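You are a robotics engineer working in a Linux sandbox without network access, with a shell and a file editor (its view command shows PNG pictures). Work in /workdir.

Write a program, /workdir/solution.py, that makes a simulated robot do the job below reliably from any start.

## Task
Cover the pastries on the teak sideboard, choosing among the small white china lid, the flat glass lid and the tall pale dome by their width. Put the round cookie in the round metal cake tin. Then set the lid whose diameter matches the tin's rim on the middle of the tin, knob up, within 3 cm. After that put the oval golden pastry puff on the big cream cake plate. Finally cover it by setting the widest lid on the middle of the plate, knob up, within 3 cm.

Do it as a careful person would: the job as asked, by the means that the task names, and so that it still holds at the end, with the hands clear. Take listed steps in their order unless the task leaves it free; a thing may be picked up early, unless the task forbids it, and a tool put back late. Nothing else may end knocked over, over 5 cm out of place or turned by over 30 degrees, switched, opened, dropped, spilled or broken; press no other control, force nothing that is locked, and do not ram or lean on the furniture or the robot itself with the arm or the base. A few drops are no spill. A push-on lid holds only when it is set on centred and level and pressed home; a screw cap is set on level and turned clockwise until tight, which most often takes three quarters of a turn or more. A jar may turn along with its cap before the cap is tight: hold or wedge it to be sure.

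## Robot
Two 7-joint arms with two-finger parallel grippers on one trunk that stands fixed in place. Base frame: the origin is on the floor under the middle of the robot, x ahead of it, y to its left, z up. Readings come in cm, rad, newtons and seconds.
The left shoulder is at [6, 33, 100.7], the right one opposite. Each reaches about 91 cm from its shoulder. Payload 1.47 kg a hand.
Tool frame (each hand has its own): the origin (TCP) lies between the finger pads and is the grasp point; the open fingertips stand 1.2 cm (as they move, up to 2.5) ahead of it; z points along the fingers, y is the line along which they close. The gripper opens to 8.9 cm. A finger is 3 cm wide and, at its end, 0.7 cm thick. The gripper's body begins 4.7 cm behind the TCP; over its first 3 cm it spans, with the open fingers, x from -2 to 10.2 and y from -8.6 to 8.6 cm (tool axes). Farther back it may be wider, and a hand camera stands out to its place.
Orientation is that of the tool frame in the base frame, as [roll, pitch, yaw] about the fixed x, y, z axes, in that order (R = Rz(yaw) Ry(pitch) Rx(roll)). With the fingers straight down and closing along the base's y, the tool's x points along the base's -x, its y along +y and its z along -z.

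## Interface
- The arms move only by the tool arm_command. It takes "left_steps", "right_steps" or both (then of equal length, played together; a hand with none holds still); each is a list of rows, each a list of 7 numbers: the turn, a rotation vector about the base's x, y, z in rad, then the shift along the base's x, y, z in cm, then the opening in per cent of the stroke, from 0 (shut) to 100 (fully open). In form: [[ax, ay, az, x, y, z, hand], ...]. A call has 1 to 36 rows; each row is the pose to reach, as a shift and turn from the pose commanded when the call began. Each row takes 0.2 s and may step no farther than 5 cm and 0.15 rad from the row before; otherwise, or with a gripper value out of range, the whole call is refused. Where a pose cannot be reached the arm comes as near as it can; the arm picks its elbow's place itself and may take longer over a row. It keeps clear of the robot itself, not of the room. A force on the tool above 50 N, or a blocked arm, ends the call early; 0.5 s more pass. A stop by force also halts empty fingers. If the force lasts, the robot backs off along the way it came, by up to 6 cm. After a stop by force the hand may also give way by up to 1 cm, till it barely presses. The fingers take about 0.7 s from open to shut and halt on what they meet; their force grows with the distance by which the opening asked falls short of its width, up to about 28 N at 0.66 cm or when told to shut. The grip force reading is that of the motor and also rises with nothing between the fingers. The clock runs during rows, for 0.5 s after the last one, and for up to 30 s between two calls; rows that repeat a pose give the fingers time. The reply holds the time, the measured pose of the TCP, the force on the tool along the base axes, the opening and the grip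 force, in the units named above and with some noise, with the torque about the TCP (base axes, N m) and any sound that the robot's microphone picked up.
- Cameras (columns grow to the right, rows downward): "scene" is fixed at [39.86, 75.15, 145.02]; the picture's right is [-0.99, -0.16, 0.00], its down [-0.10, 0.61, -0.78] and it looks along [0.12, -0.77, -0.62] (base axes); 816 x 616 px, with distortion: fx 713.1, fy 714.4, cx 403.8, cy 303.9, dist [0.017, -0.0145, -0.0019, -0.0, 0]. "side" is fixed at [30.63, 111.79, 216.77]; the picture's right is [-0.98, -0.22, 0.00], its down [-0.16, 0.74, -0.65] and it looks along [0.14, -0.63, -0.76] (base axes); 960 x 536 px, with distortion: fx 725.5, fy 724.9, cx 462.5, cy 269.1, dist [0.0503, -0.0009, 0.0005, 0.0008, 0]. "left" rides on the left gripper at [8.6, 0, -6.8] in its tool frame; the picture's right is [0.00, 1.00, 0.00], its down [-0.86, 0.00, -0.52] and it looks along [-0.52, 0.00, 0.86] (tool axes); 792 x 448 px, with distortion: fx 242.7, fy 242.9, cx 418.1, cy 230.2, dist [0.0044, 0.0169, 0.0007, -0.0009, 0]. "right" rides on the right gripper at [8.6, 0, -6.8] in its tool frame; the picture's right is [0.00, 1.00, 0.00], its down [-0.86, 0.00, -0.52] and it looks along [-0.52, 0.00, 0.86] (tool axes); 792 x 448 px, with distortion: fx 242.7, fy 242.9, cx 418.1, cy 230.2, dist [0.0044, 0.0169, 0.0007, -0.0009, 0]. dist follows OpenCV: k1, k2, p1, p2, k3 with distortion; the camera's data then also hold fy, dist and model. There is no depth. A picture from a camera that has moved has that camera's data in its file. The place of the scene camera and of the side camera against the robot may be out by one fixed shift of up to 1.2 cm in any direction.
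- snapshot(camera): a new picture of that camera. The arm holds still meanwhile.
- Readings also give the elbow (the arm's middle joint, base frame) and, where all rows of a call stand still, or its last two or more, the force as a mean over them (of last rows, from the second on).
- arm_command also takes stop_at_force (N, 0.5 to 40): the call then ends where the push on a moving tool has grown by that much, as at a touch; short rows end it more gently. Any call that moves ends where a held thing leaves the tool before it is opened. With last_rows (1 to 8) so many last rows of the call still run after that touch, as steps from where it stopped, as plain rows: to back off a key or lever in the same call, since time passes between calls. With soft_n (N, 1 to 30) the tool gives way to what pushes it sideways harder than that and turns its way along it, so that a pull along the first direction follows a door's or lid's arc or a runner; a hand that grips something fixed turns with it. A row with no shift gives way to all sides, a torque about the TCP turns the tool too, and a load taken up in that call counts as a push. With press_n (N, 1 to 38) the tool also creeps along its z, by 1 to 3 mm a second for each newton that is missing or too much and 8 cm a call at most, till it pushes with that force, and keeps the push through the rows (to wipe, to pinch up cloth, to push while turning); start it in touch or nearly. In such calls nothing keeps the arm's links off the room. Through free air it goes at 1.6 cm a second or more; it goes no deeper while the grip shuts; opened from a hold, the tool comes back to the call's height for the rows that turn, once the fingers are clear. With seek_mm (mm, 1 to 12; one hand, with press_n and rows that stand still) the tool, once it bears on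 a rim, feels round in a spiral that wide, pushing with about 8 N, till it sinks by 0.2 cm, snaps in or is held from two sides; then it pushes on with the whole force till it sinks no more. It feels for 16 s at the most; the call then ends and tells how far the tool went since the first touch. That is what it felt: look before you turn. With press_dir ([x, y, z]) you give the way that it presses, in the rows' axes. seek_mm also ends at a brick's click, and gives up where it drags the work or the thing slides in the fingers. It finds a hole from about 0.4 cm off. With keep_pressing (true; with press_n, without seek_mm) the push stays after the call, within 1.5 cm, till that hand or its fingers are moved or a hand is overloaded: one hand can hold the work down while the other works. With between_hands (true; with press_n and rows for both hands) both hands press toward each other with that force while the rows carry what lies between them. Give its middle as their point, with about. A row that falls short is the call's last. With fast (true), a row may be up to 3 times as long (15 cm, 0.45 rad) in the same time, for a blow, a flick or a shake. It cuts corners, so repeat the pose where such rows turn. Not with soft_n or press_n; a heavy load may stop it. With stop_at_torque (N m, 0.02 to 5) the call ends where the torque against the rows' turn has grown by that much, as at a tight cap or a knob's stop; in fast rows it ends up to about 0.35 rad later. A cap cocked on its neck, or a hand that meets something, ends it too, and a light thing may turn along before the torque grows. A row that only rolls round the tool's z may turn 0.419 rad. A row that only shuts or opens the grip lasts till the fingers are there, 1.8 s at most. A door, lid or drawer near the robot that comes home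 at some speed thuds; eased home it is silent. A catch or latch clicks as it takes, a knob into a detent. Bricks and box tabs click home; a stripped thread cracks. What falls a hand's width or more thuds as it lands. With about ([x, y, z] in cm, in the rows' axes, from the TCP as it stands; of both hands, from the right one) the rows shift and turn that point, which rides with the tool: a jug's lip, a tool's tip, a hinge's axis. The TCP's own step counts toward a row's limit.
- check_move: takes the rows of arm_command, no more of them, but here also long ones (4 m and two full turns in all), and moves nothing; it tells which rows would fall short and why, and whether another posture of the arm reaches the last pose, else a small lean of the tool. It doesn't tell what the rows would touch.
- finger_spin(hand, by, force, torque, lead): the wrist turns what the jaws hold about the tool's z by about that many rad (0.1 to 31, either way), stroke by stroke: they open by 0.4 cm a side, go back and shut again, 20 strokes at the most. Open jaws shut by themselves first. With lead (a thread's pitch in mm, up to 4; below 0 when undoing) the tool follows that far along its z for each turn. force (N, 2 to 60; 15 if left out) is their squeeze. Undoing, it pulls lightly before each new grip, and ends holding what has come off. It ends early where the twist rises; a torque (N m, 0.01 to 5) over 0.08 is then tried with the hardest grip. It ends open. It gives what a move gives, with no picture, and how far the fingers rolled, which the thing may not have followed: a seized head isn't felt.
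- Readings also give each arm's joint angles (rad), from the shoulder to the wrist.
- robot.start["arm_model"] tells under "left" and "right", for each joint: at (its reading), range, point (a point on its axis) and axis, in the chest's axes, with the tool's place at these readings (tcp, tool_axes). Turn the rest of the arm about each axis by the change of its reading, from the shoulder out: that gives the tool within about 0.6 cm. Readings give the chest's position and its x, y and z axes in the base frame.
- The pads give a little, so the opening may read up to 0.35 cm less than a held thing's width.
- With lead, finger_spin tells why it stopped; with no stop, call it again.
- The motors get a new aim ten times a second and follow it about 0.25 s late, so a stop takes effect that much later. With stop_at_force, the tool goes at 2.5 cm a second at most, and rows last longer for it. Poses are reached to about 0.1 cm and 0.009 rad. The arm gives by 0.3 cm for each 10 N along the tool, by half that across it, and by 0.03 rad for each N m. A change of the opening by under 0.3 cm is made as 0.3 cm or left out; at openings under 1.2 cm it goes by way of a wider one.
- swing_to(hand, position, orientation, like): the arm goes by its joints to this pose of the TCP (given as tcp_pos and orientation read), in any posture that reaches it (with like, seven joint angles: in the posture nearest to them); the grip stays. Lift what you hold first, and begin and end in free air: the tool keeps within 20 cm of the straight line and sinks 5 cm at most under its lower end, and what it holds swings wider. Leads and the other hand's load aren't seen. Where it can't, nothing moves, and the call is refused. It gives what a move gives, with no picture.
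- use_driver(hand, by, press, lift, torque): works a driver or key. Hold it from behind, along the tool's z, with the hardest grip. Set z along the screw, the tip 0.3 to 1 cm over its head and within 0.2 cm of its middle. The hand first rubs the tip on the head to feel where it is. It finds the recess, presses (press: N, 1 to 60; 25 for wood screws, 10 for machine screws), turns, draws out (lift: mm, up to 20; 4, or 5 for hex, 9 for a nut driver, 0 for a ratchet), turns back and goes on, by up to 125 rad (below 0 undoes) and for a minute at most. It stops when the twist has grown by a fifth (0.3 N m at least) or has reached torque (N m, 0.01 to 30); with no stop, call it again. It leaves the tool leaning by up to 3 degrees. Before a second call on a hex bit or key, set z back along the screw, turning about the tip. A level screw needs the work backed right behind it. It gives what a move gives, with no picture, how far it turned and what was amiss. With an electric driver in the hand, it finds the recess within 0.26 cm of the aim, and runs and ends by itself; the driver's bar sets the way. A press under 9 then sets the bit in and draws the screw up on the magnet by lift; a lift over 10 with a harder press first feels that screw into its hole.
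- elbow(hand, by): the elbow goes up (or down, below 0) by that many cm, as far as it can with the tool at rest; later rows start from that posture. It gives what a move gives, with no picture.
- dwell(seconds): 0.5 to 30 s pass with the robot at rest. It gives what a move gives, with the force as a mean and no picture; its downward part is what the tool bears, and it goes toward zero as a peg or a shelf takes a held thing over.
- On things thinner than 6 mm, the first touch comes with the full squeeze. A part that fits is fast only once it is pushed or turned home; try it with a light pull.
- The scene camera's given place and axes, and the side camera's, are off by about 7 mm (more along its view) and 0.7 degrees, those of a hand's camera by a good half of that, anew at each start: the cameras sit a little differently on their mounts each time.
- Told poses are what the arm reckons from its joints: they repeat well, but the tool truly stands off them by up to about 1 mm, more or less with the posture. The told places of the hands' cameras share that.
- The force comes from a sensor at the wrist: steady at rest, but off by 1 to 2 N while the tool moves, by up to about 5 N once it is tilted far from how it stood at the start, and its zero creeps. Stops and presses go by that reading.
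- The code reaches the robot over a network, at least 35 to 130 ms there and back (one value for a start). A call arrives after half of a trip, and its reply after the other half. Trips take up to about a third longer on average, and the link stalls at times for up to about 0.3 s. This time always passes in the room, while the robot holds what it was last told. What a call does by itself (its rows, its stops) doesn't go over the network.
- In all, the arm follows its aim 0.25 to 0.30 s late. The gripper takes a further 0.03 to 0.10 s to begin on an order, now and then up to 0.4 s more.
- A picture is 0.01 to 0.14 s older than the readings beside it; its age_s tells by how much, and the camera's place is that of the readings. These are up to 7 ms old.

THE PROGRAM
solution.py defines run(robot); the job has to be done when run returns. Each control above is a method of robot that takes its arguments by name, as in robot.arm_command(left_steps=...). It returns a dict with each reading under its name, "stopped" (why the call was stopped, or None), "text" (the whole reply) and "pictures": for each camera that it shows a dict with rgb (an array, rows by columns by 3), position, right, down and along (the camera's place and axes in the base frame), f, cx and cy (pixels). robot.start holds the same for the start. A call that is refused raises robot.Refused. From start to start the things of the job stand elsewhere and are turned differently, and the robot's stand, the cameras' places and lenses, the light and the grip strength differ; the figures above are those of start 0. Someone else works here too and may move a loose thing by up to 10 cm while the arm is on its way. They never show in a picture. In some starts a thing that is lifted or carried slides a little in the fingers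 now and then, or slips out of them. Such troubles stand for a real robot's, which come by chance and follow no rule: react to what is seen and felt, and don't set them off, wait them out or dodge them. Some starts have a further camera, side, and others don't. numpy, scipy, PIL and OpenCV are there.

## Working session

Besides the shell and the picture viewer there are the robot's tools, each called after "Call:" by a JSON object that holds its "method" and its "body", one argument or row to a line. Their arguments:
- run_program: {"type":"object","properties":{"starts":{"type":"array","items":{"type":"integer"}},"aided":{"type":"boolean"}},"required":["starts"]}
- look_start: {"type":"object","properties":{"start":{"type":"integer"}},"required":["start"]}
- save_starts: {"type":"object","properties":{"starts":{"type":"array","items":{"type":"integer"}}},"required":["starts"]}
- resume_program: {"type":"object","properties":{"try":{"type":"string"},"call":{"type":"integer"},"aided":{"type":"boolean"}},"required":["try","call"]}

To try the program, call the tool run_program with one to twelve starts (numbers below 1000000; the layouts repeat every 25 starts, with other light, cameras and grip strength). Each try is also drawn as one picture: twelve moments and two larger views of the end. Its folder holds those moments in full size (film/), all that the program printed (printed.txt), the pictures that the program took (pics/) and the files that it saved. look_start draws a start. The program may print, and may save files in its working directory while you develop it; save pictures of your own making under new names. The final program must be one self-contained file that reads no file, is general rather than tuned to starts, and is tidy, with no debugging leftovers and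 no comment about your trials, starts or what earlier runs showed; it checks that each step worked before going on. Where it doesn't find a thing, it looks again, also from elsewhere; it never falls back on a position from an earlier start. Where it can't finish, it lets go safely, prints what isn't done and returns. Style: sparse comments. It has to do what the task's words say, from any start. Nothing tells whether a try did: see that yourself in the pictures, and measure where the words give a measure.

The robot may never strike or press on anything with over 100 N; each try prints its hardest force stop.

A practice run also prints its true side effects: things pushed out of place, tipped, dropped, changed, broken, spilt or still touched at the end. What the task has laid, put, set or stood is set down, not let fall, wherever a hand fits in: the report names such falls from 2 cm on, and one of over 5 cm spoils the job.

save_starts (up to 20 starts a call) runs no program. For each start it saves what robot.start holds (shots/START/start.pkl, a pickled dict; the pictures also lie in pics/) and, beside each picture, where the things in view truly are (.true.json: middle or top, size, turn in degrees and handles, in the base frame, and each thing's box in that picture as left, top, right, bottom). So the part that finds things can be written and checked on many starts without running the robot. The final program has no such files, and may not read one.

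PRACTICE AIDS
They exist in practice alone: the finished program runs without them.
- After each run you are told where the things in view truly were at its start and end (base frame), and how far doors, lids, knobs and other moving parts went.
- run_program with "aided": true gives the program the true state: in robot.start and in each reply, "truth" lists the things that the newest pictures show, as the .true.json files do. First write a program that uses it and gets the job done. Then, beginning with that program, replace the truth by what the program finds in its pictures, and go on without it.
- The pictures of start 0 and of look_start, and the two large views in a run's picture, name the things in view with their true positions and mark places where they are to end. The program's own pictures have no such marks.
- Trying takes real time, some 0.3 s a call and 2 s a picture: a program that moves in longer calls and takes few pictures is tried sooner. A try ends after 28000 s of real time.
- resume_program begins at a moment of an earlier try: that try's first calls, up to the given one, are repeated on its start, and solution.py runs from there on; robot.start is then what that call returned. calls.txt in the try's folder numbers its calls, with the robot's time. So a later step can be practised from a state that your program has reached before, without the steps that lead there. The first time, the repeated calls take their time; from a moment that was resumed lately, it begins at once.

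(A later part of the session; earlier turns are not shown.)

View /workdir/m.png

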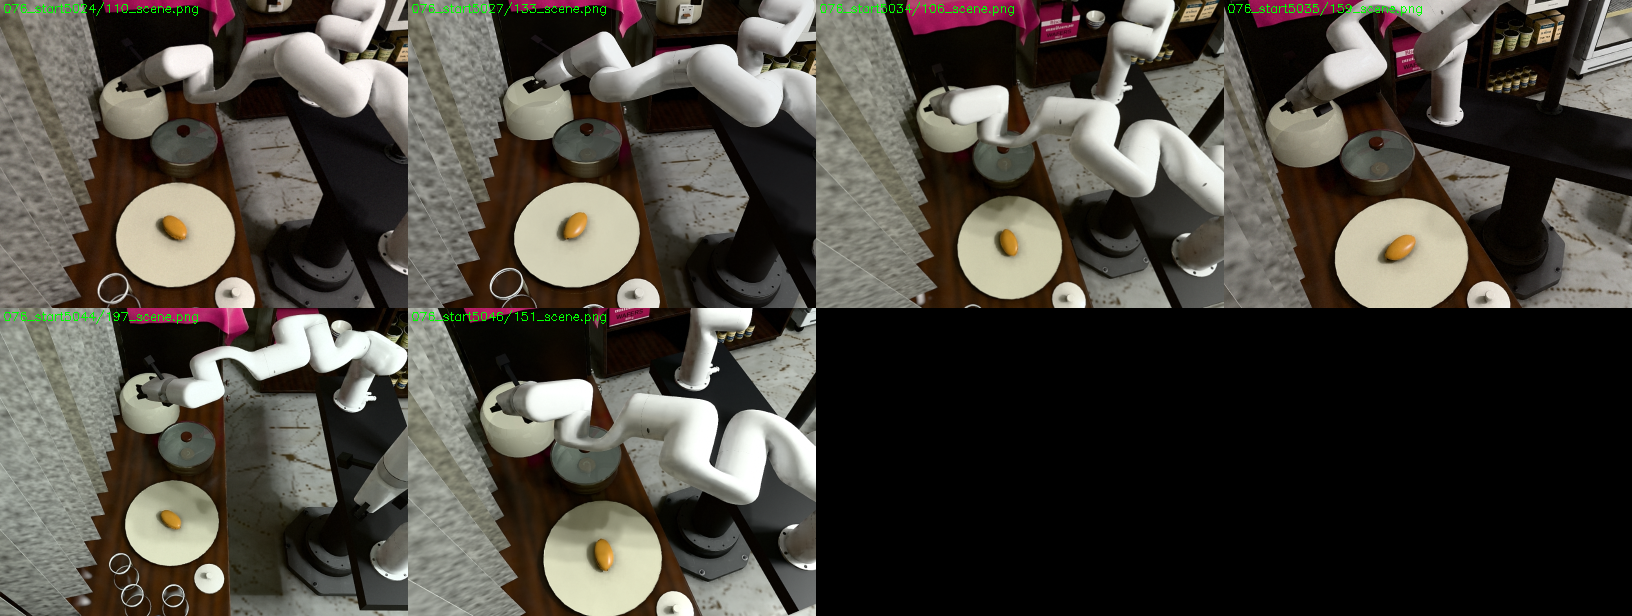

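Call:
{"method": "run_program", "body": {
  "starts": [6101,6103,6106,6108,6110,6112,6115,6117,6120,6122]
}}

```text
start 6101: the program ran to its end; ended at 155 s after 114 calls; force stops 0; side effects: none; picture: runs/083_start6101/film.png
truly, at the start (base frame, cm): cashew cookie middle [51.4, -22.0, 83.4], turned 22.0 degrees; round cake tin middle [54.0, -5.0, 86.0], turned -90.0 degrees; glass pot lid middle [74.0, -4.0, 85.2], turned -90.0 degrees; curry puff middle [44.8, -25.1, 84.3], turned -87.0 degrees; cake plate middle [58.0, 20.0, 83.9], turned -90.0 degrees; cake dome middle [67.7, -24.0, 89.5], turned -90.0 degrees; china mug lid middle [47.0, 37.0, 84.5], turned -90.0 degrees; big black oven door middle [43.0, -62.4, 103.1], turned to 0.0 degrees (shut 0.0, open 88.0); drinking glass middle [56.0, 45.0, 88.8], turned -90.0 degrees
truly, at the end (base frame, cm): cashew cookie middle [54.1, -5.0, 83.7], turned 22.0 degrees; round cake tin middle [54.0, -5.0, 86.0], turned -90.0 degrees; glass pot lid middle [53.9, -5.0, 91.2], turned -90.0 degrees; cake plate middle [58.0, 20.0, 83.9], turned -90.0 degrees; cake dome middle [58.2, 19.8, 90.5], turned -73.0 degrees; big black oven door middle [43.0, -62.4, 103.1], turned to 0.0 degrees (shut 0.0, open 88.0); pink towel middle [51.4, -66.0, 117.3], its own corners [[41.1, -34.0, 103.6], [42.0, -100.9, 104.9], [72.2, -98.2, 113.3], [72.1, -34.3, 113.0]], 68% lying open; back blind slat middle [82.0, -2.8, 145.5], turned to 0.0 degrees (shut -2.0, open 70.0); back blind slat middle [82.0, 4.9, 145.5], turned to -0.0 degrees (shut -2.0, open 70.0); back blind slat middle [82.0, -10.4, 145.5], turned to 0.0 degrees (shut -2.0, open 70.0)
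truly, parts that move: big black oven door turns from 0 (shut) to 88 (open) degrees: 0 at the start, 0 to 0 on the way, 0 at the end; back blind slat turns from -2 (shut) to 70 (open) degrees: 0 at the start, 0 to 0 on the way, 0 at the end; back blind slat turns from -2 (shut) to 70 (open) degrees: 0 at the start, 0 to 0 on the way, -0 at the end; teak sideboard eighth door turns from 0 (shut) to 100 (open) degrees: 0 at the start, 0 to 0 on the way, 0 at the end; back blind slat turns from -2 (shut) to 70 (open) degrees: 0 at the start, 0 to 0 on the way, 0 at the end

start 6103: the program ran to its end; ended at 145 s after 114 calls; force stops 0; side effects: none; picture: runs/083_start6103/film.png
truly, at the start (base frame, cm): cashew cookie middle [51.7, -8.1, 83.4], turned 16.0 degrees; round cake tin middle [60.0, 6.2, 86.0], turned -180.0 degrees; glass pot lid middle [79.0, 6.0, 85.2], turned -90.0 degrees; curry puff middle [49.7, -19.7, 84.3], turned 43.0 degrees; cake plate middle [63.0, 30.0, 83.9], turned -90.0 degrees; cake dome middle [72.7, -14.0, 89.5], turned -90.0 degrees; big black oven door middle [48.0, -52.4, 103.1], turned to 0.0 degrees (shut 0.0, open 88.0)
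truly, at the end (base frame, cm): cashew cookie middle [59.9, 6.2, 83.7], turned 16.0 degrees; round cake tin middle [60.0, 6.2, 86.0], turned -180.0 degrees; glass pot lid middle [59.9, 6.2, 91.2], turned -89.0 degrees; cake plate middle [63.0, 30.0, 83.9], turned -90.0 degrees; cake dome middle [63.1, 29.8, 90.5], turned -90.0 degrees; big black oven door middle [48.0, -52.4, 103.1], turned to 0.0 degrees (shut 0.0, open 88.0); pink towel middle [56.4, -56.0, 117.3], its own corners [[46.6, -24.2, 103.6], [47.1, -90.9, 104.9], [77.2, -88.2, 113.3], [77.1, -24.3, 113.0]], 68% lying open; back blind slat middle [87.0, 7.2, 145.5], turned to 0.0 degrees (shut -2.0, open 70.0); back blind slat middle [87.0, 14.9, 145.5], turned to -0.0 degrees (shut -2.0, open 70.0)
truly, parts that move: big black oven door turns from 0 (shut) to 88 (open) degrees: 0 at the start, 0 to 0 on the way, 0 at the end; teak sideboard eighth door turns from 0 (shut) to 100 (open) degrees: 0 at the start, 0 to 0 on the way, 0 at the end; back blind slat turns from -2 (shut) to 70 (open) degrees: 0 at the start, 0 to 0 on the way, 0 at the end; back blind slat turns from -2 (shut) to 70 (open) degrees: -0 at the start, -0 to -0 on the way, -0 at the end

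start 6106: the program ran to its end; ended at 146 s after 112 calls; force stops 0; side effects: none; picture: runs/083_start6106/film.png
truly, at the start (base frame, cm): cashew cookie middle [56.2, -14.8, 83.4], turned 42.0 degrees; round cake tin middle [59.0, 0.0, 86.0], turned -90.0 degrees; glass pot lid middle [79.0, 1.0, 85.2], turned -90.0 degrees; curry puff middle [50.6, -24.0, 84.3], turned 135.0 degrees; cake plate middle [63.0, 25.0, 83.9], turned -90.0 degrees; cake dome middle [72.7, -19.0, 89.5], turned -90.0 degrees; big black oven door middle [48.0, -57.3, 103.1], turned to 0.0 degrees (shut 0.0, open 88.0)
truly, at the end (base frame, cm): cashew cookie middle [59.1, 0.2, 83.7], turned 41.0 degrees; round cake tin middle [59.0, 0.0, 86.0], turned -90.0 degrees; glass pot lid middle [58.8, 0.2, 91.2], turned -107.0 degrees; cake plate middle [63.0, 25.0, 83.9], turned -90.0 degrees; cake dome middle [63.3, 25.1, 90.5], turned -90.0 degrees; big black oven door middle [48.0, -57.3, 103.1], turned to 0.0 degrees (shut 0.0, open 88.0); pink towel middle [56.4, -61.0, 117.3], its own corners [[45.9, -28.8, 103.7], [47.1, -95.9, 104.9], [77.2, -93.2, 113.3], [77.1, -29.3, 113.0]], 69% lying open; back blind slat middle [87.0, 2.2, 145.5], turned to 0.0 degrees (shut -2.0, open 70.0); back blind slat middle [87.0, 9.9, 145.5], turned to -0.0 degrees (shut -2.0, open 70.0)
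truly, parts that move: big black oven door turns from 0 (shut) to 88 (open) degrees: 0 at the start, 0 to 0 on the way, 0 at the end; back blind slat turns from -2 (shut) to 70 (open) degrees: 0 at the start, 0 to 0 on the way, -0 at the end; back blind slat turns from -2 (shut) to 70 (open) degrees: 0 at the start, 0 to 0 on the way, 0 at the end; back blind slat turns from -2 (shut) to 70 (open) degrees: 0 at the start, 0 to 0 on the way, 0 at the end; teak sideboard eighth door turns from 0 (shut) to 100 (open) degrees: 0 at the start, 0 to 0 on the way, 0 at the end; back blind slat turns from -2 (shut) to 70 (open) degrees: 0 at the start, 0 to 0 on the way, 0 at the end; back blind slat turns from -2 (shut) to 70 (open) degrees: 0 at the start, 0 to 0 on the way, 0 at the end; back blind slat turns from -2 (shut) to 70 (open) degrees: 0 at the start, 0 to 0 on the way, 0 at the end

start 6108: the program ran to its end; ended at 202 s after 156 calls; force stops 0; side effects: none; picture: runs/083_start6108/film.png
truly, at the start (base frame, cm): cashew cookie middle [52.3, -13.9, 83.4], turned 170.0 degrees; round cake tin middle [59.0, 1.3, 86.0], turned 87.0 degrees; glass pot lid middle [79.0, 1.0, 85.2], turned -90.0 degrees; curry puff middle [50.2, -25.4, 84.3], turned 26.0 degrees; cake plate middle [63.0, 25.0, 83.9], turned -90.0 degrees; cake dome middle [72.7, -19.0, 89.5], turned -90.0 degrees; china mug lid middle [52.0, 42.0, 84.5], turned -90.0 degrees; big black oven door middle [48.0, -57.4, 103.1], turned to 0.0 degrees (shut 0.0, open 88.0); drinking glass middle [61.0, 50.0, 88.8], turned -90.0 degrees; drinking glass middle [75.0, 42.0, 88.8], turned -90.0 degrees
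truly, at the end (base frame, cm): cashew cookie middle [59.2, 1.4, 83.7], turned 170.0 degrees; round cake tin middle [59.0, 1.3, 86.0], turned 87.0 degrees; glass pot lid middle [59.2, 1.4, 91.2], turned -90.0 degrees; cake plate middle [63.0, 25.0, 83.9], turned -90.0 degrees; cake dome middle [63.6, 24.9, 90.5], turned -90.0 degrees; big black oven door middle [48.0, -57.4, 103.1], turned to 0.0 degrees (shut 0.0, open 88.0); pink towel middle [56.4, -61.0, 117.3], its own corners [[45.9, -28.9, 103.6], [47.1, -95.9, 104.9], [77.2, -93.2, 113.3], [77.1, -29.3, 113.0]], 69% lying open; back blind slat middle [87.0, 2.2, 145.5], turned to 0.0 degrees (shut -2.0, open 70.0); back blind slat middle [87.0, 9.9, 145.5], turned to 0.0 degrees (shut -2.0, open 70.0)
truly, parts that move: big black oven door turns from 0 (shut) to 88 (open) degrees: 0 at the start, 0 to 0 on the way, 0 at the end; back blind slat turns from -2 (shut) to 70 (open) degrees: 0 at the start, 0 to 0 on the way, 0 at the end; teak sideboard eighth door turns from 0 (shut) to 100 (open) degrees: 0 at the start, 0 to 0 on the way, 0 at the end; back blind slat turns from -2 (shut) to 70 (open) degrees: 0 at the start, 0 to 0 on the way, 0 at the end; back blind slat turns from -2 (shut) to 70 (open) degrees: 0 at the start, 0 to 0 on the way, 0 at the end; back blind slat turns from -2 (shut) to 70 (open) degrees: 0 at the start, 0 to 0 on the way, 0 at the end; back blind slat turns from -2 (shut) to 70 (open) degrees: 0 at the start, 0 to 0 on the way, 0 at the end
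Trying again: the puff slipped out

start 6110: the program ran to its end; ended at 246 s after 185 calls; force stops 0; side effects: cashew cookie was let fall 5 cm into its place; picture: runs/083_start6110/film.png
truly, at the start (base frame, cm): cashew cookie middle [28.6, -43.6, 83.4], turned 121.0 degrees; round cake tin middle [45.3, -38.2, 86.0], turned -135.0 degrees; glass pot lid middle [60.1, -51.6, 85.2], turned -135.0 degrees; curry puff middle [22.4, -50.3, 84.3], turned 108.0 degrees; cake plate middle [65.8, -23.3, 83.9], turned -135.0 degrees; cake dome middle [41.6, -61.3, 89.5], turned -135.0 degrees; back blind slat middle [55.8, -67.2, 145.5], turned to 0.0 degrees (shut -2.0, open 70.0); back blind slat middle [61.2, -61.8, 145.5], turned to 0.0 degrees (shut -2.0, open 70.0); back blind slat middle [50.4, -72.6, 145.5], turned to 0.0 degrees (shut -2.0, open 70.0); back blind slat middle [66.6, -56.4, 145.5], turned to 0.0 degrees (shut -2.0, open 70.0); back blind slat middle [45.0, -78.0, 145.5], turned to 0.0 degrees (shut -2.0, open 70.0)
truly, at the end (base frame, cm): cashew cookie middle [45.2, -37.9, 83.7], turned -150.0 degrees; round cake tin middle [45.4, -38.3, 86.0], turned -135.0 degrees; glass pot lid middle [45.2, -37.7, 91.2], turned 179.0 degrees; curry puff middle [65.5, -23.5, 85.1], turned 61.0 degrees; cake plate middle [65.8, -23.3, 83.9], turned -135.0 degrees; cake dome middle [65.8, -23.2, 90.5], turned -99.0 degrees
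truly, parts that move: back blind slat turns from -2 (shut) to 70 (open) degrees: 0 at the start, 0 to 0 on the way, 0 at the end; back blind slat turns from -2 (shut) to 70 (open) degrees: 0 at the start, 0 to 0 on the way, 0 at the end; back blind slat turns from -2 (shut) to 70 (open) degrees: 0 at the start, 0 to 0 on the way, 0 at the end; back blind slat turns from -2 (shut) to 70 (open) degrees: 0 at the start, 0 to 0 on the way, 0 at the end; back blind slat turns from -2 (shut) to 70 (open) degrees: 0 at the start, 0 to 0 on the way, 0 at the end; back blind slat turns from -2 (shut) to 70 (open) degrees: 0 at the start, 0 to 0 on the way, 0 at the end; teak sideboard eighth door turns from 0 (shut) to 100 (open) degrees: 0 at the start, 0 to 0 on the way, 0 at the end; big black oven door turns from 0 (shut) to 88 (open) degrees: 0 at the start, 0 to 0 on the way, 0 at the end
Trying again: the cookie slipped out
Trying again: the puff slipped out

start 6112: the program ran to its end; ended at 188 s after 137 calls; force stops 0; side effects: none; picture: runs/083_start6112/film.png
truly, at the start (base frame, cm): cashew cookie middle [55.9, -22.0, 83.4], turned -104.0 degrees; round cake tin middle [59.0, -5.0, 86.0], turned -90.0 degrees; glass pot lid middle [79.0, -4.0, 85.2], turned -90.0 degrees; curry puff middle [49.3, -25.7, 84.3], turned -80.0 degrees; cake plate middle [63.0, 20.0, 83.9], turned -90.0 degrees; cake dome middle [72.7, -24.0, 89.5], turned -90.0 degrees; china mug lid middle [52.0, 37.0, 84.5], turned -90.0 degrees
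truly, at the end (base frame, cm): cashew cookie middle [59.2, -4.8, 83.7], turned -72.0 degrees; round cake tin middle [59.0, -5.0, 86.0], turned -90.0 degrees; glass pot lid middle [59.1, -4.7, 91.2], turned -85.0 degrees; cake plate middle [63.0, 20.0, 83.9], turned -90.0 degrees; cake dome middle [63.1, 20.1, 90.5], turned -90.0 degrees; big black oven door middle [48.0, -62.3, 103.1], turned to 0.0 degrees (shut 0.0, open 88.0); pink towel middle [56.4, -66.0, 117.3], its own corners [[45.9, -33.8, 103.7], [47.1, -100.9, 104.9], [77.2, -98.2, 113.3], [77.1, -34.3, 113.0]], 69% lying open; back blind slat middle [87.0, -2.8, 145.5], turned to 0.0 degrees (shut -2.0, open 70.0); back blind slat middle [87.0, 4.9, 145.5], turned to 0.0 degrees (shut -2.0, open 70.0)
truly, parts that move: big black oven door turns from 0 (shut) to 88 (open) degrees: 0 at the start, 0 to 0 on the way, 0 at the end; teak sideboard eighth door turns from 0 (shut) to 100 (open) degrees: 0 at the start, 0 to 0 on the way, 0 at the end; back blind slat turns from -2 (shut) to 70 (open) degrees: 0 at the start, 0 to 0 on the way, 0 at the end; back blind slat turns from -2 (shut) to 70 (open) degrees: 0 at the start, 0 to 0 on the way, 0 at the end

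start 6115: the program ran to its end; ended at 186 s after 139 calls; force stops 0; side effects: none; picture: runs/083_start6115/film.png
truly, at the start (base frame, cm): cashew cookie middle [61.5, -14.7, 83.4], turned -56.0 degrees; round cake tin middle [64.0, 0.0, 86.0], turned -90.0 degrees; glass pot lid middle [84.0, 1.0, 85.2], turned -90.0 degrees; curry puff middle [55.5, -21.9, 84.3], turned 7.0 degrees; cake plate middle [68.0, 25.0, 83.9], turned -90.0 degrees; cake dome middle [77.7, -19.0, 89.5], turned -90.0 degrees; big black oven door middle [53.0, -57.4, 103.1], turned to 0.0 degrees (shut 0.0, open 88.0); pink towel middle [61.4, -61.0, 117.3], its own corners [[50.9, -28.8, 103.7], [52.1, -95.9, 104.9], [82.2, -93.2, 113.3], [82.1, -29.3, 113.0]], 69% lying open; big black oven timer dial middle [51.8, -88.5, 95.4], turned to 0.0 degrees (shut 0.0, open 180.0); china mug lid middle [57.0, 42.0, 84.5], turned -90.0 degrees; big black oven middle [69.4, -61.0, 101.2], turned -90.0 degrees; drinking glass middle [66.0, 50.0, 88.8], turned -90.0 degrees
truly, at the end (base frame, cm): cashew cookie middle [64.1, 0.2, 83.7], turned -121.0 degrees; round cake tin middle [64.0, 0.0, 86.0], turned -90.0 degrees; glass pot lid middle [64.0, 0.1, 91.2], turned -84.0 degrees; cake plate middle [68.0, 25.0, 83.9], turned -90.0 degrees; cake dome middle [67.9, 25.2, 90.5], turned -82.0 degrees; big black oven door middle [53.0, -57.4, 103.1], turned to 0.0 degrees (shut 0.0, open 88.0); pink towel middle [61.4, -61.0, 117.3], its own corners [[50.9, -28.8, 103.7], [52.1, -95.9, 104.9], [82.2, -93.2, 113.3], [82.1, -29.3, 113.0]], 69% lying open; back blind slat middle [92.0, 2.2, 145.5], turned to 0.0 degrees (shut -2.0, open 70.0); back blind slat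 middle [92.0, 9.9, 145.5], turned to 0.0 degrees (shut -2.0, open 70.0)
truly, parts that move: big black oven door turns from 0 (shut) to 88 (open) degrees: 0 at the start, 0 to 0 on the way, 0 at the end; big black oven timer dial turns from 0 (shut) to 180 (open) degrees: 0 at the start, 0 to 0 on the way, 0 at the end; teak sideboard eighth door turns from 0 (shut) to 100 (open) degrees: 0 at the start, 0 to 0 on the way, 0 at the end; back blind slat turns from -2 (shut) to 70 (open) degrees: 0 at the start, 0 to 0 on the way, 0 at the end; back blind slat turns from -2 (shut) to 70 (open) degrees: 0 at the start, 0 to 0 on the way, 0 at the end

start 6117: the program ran to its end; ended at 183 s after 147 calls; force stops 0; side effects: none; picture: runs/083_start6117/film.png
truly, at the start (base frame, cm): cashew cookie middle [50.6, -12.4, 83.4], turned 178.0 degrees; round cake tin middle [59.0, 0.0, 86.0], turned -90.0 degrees; glass pot lid middle [79.0, 1.0, 85.2], turned -90.0 degrees; curry puff middle [49.7, -23.5, 84.3], turned 24.0 degrees; cake plate middle [63.0, 25.0, 83.9], turned -90.0 degrees; cake dome middle [72.7, -19.0, 89.5], turned -90.0 degrees; china mug lid middle [52.0, 42.0, 84.5], turned -90.0 degrees; drinking glass middle [61.0, 50.0, 88.8], turned -90.0 degrees; drinking glass middle [75.0, 42.0, 88.8], turned -90.0 degrees
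truly, at the end (base frame, cm): cashew cookie middle [59.3, 0.1, 83.7], turned 176.0 degrees; round cake tin middle [59.0, 0.0, 86.0], turned -90.0 degrees; glass pot lid middle [59.3, 0.1, 91.2], turned -88.0 degrees; cake plate middle [63.0, 25.0, 83.9], turned -90.0 degrees; cake dome middle [63.5, 25.0, 90.5], turned -90.0 degrees; big black oven door middle [48.0, -57.4, 103.1], turned to 0.0 degrees (shut 0.0, open 88.0); pink towel middle [56.4, -61.0, 117.3], its own corners [[45.9, -28.8, 103.7], [47.0, -95.9, 104.9], [77.2, -93.2, 113.3], [77.1, -29.3, 113.0]], 69% lying open; back blind slat middle [87.0, 2.2, 145.5], turned to 0.1 degrees (shut -2.0, open 70.0); back blind slat middle [87.0, 9.9, 145.5], turned to 0.1 degrees (shut -2.0, open 70.0)
truly, parts that move: big black oven door turns from 0 (shut) to 88 (open) degrees: 0 at the start, 0 to 0 on the way, 0 at the end; back blind slat turns from -2 (shut) to 70 (open) degrees: 0 at the start, 0 to 0.1 on the way, 0.1 at the end; back blind slat turns from -2 (shut) to 70 (open) degrees: 0 at the start, 0 to 0.1 on the way, 0.1 at the end; teak sideboard eighth door turns from 0 (shut) to 100 (open) degrees: 0 at the start, 0 to 0 on the way, 0 at the end; back blind slat turns from -2 (shut) to 70 (open) degrees: 0 at the start, 0 to 0 on the way, 0 at the end; back blind slat turns from -2 (shut) to 70 (open) degrees: 0 at the start, 0 to 0 on the way, 0 at the end

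start 6120: the program ran to its end; ended at 154 s after 112 calls; force stops 0; side effects: none; picture: runs/083_start6120/film.png
truly, at the start (base frame, cm): cashew cookie middle [51.8, -18.4, 83.4], turned -115.0 degrees; round cake tin middle [54.0, -5.0, 86.0], turned -90.0 degrees; glass pot lid middle [74.0, -4.0, 85.2], turned -90.0 degrees; curry puff middle [46.9, -28.5, 84.3], turned -136.0 degrees; cake plate middle [58.0, 20.0, 83.9], turned -90.0 degrees; cake dome middle [67.7, -24.0, 89.5], turned -90.0 degrees; china mug lid middle [47.0, 37.0, 84.5], turned -90.0 degrees; drinking glass middle [56.0, 45.0, 88.8], turned -90.0 degrees
truly, at the end (base frame, cm): cashew cookie middle [54.0, -4.4, 83.7], turned -117.0 degrees; round cake tin middle [54.0, -5.0, 86.0], turned -90.0 degrees; glass pot lid middle [78.2, 0.6, 85.2], turned -89.0 degrees; curry puff middle [46.9, -28.5, 84.3], turned -136.0 degrees; cake plate middle [58.0, 20.0, 83.9], turned -90.0 degrees; cake dome middle [67.7, -24.0, 89.5], turned -90.0 degrees; big black oven door middle [43.0, -62.3, 103.1], turned to 0.0 degrees (shut 0.0, open 88.0); pink towel middle [51.4, -66.0, 117.3], its own corners [[40.9, -33.8, 103.7], [42.1, -100.9, 104.9], [72.2, -98.2, 113.3], [72.1, -34.3, 113.0]], 69% lying open; drinking glass middle [70.0, 37.0, 88.8], turned -90.0 degrees; back blind slat middle [82.0, -2.8, 145.5], turned to 0.0 degrees (shut -2.0, open 70.0); back blind slat middle [82.0, 4.9, 145.5], turned to 0.0 degrees (shut -2.0, open 70.0); back blind slat middle [82.0, -10.4, 145.5], turned to 0.0 degrees (shut -2.0, open 70.0); back blind slat middle [82.0, 12.5, 145.5], turned to 0.0 degrees (shut -2.0, open 70.0)
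truly, parts that move: big black oven door turns from 0 (shut) to 88 (open) degrees: 0 at the start, 0 to 0 on the way, 0 at the end; back blind slat turns from -2 (shut) to 70 (open) degrees: 0 at the start, 0 to 0 on the way, 0 at the end; back blind slat turns from -2 (shut) to 70 (open) degrees: 0 at the start, 0 to 0 on the way, 0 at the end; teak sideboard eighth door turns from 0 (shut) to 100 (open) degrees: 0 at the start, 0 to 0 on the way, 0 at the end; back blind slat turns from -2 (shut) to 70 (open) degrees: 0 at the start, 0 to 0 on the way, 0 at the end; back blind slat turns from -2 (shut) to 70 (open) degrees: 0 at the start, 0 to 0 on the way, 0 at the end; back blind slat turns from -2 (shut) to 70 (open) degrees: 0 at the start, 0 to 0 on the way, 0 at the end; back blind slat turns from -2 (shut) to 70 (open) degrees: 0 at the start, 0 to 0 on the way, 0 at the end
Trying again: the glass lid is out of reach
Trying again: the glass lid is out of reach
Trying again: the glass lid is out of reach
Trying again: the glass lid is out of reach
Trying again: the glass lid is out of reach
Trying again: the glass lid is out of reach
Trying again: the glass lid is out of reach
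Trying again: the glass lid is out of reach
Trying again: the glass lid is out of reach
Trying again: the glass lid is out of reach
Stopped: the glass lid could not be brought to the tin. Not done: matching lid on the tin; puff onto the plate; widest lid on the plate.

start 6122: the program ran to its end; ended at 184 s after 142 calls; force stops 0; side effects: none; picture: runs/083_start6122/film.png
truly, at the start (base frame, cm): cashew cookie middle [50.1, -14.8, 83.4], turned 79.0 degrees; round cake tin middle [59.0, 0.0, 86.0], turned -90.0 degrees; glass pot lid middle [79.0, 1.0, 85.2], turned -90.0 degrees; curry puff middle [57.9, -25.0, 84.3], turned -101.0 degrees; cake plate middle [63.0, 25.0, 83.9], turned -90.0 degrees; cake dome middle [72.7, -19.0, 89.5], turned -90.0 degrees; china mug lid middle [52.0, 42.0, 84.5], turned -90.0 degrees
truly, at the end (base frame, cm): cashew cookie middle [59.1, 0.1, 83.7], turned 77.0 degrees; round cake tin middle [59.0, 0.0, 86.0], turned -90.0 degrees; glass pot lid middle [59.0, 0.0, 91.2], turned -79.0 degrees; cake plate middle [63.0, 25.0, 83.9], turned -90.0 degrees; cake dome middle [63.4, 25.0, 90.5], turned -83.0 degrees; big black oven door middle [48.0, -57.4, 103.1], turned to 0.0 degrees (shut 0.0, open 88.0); pink towel middle [56.4, -61.0, 117.3], its own corners [[45.9, -28.8, 103.7], [47.0, -95.9, 104.9], [77.2, -93.2, 113.3], [77.1, -29.3, 113.0]], 69% lying open; back blind slat middle [87.0, 2.2, 145.5], turned to 0.0 degrees (shut -2.0, open 70.0); back blind slat middle [87.0, 9.9, 145.5], turned to 0.0 degrees (shut -2.0, open 70.0)
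truly, parts that move: big black oven door turns from 0 (shut) to 88 (open) degrees: 0 at the start, 0 to 0 on the way, 0 at the end; back blind slat turns from -2 (shut) to 70 (open) degrees: 0 at the start, 0 to 0 on the way, 0 at the end; back blind slat turns from -2 (shut) to 70 (open) degrees: 0 at the start, 0 to 0 on the way, 0 at the end; teak sideboard eighth door turns from 0 (shut) to 100 (open) degrees: 0 at the start, 0 to 0 on the way, 0 at the end; back blind slat turns from -2 (shut) to 70 (open) degrees: 0 at the start, 0 to 0 on the way, 0 at the end; back blind slat turns from -2 (shut) to 70 (open) degrees: 0 at the start, 0 to 0 on the way, 0 at the end
```

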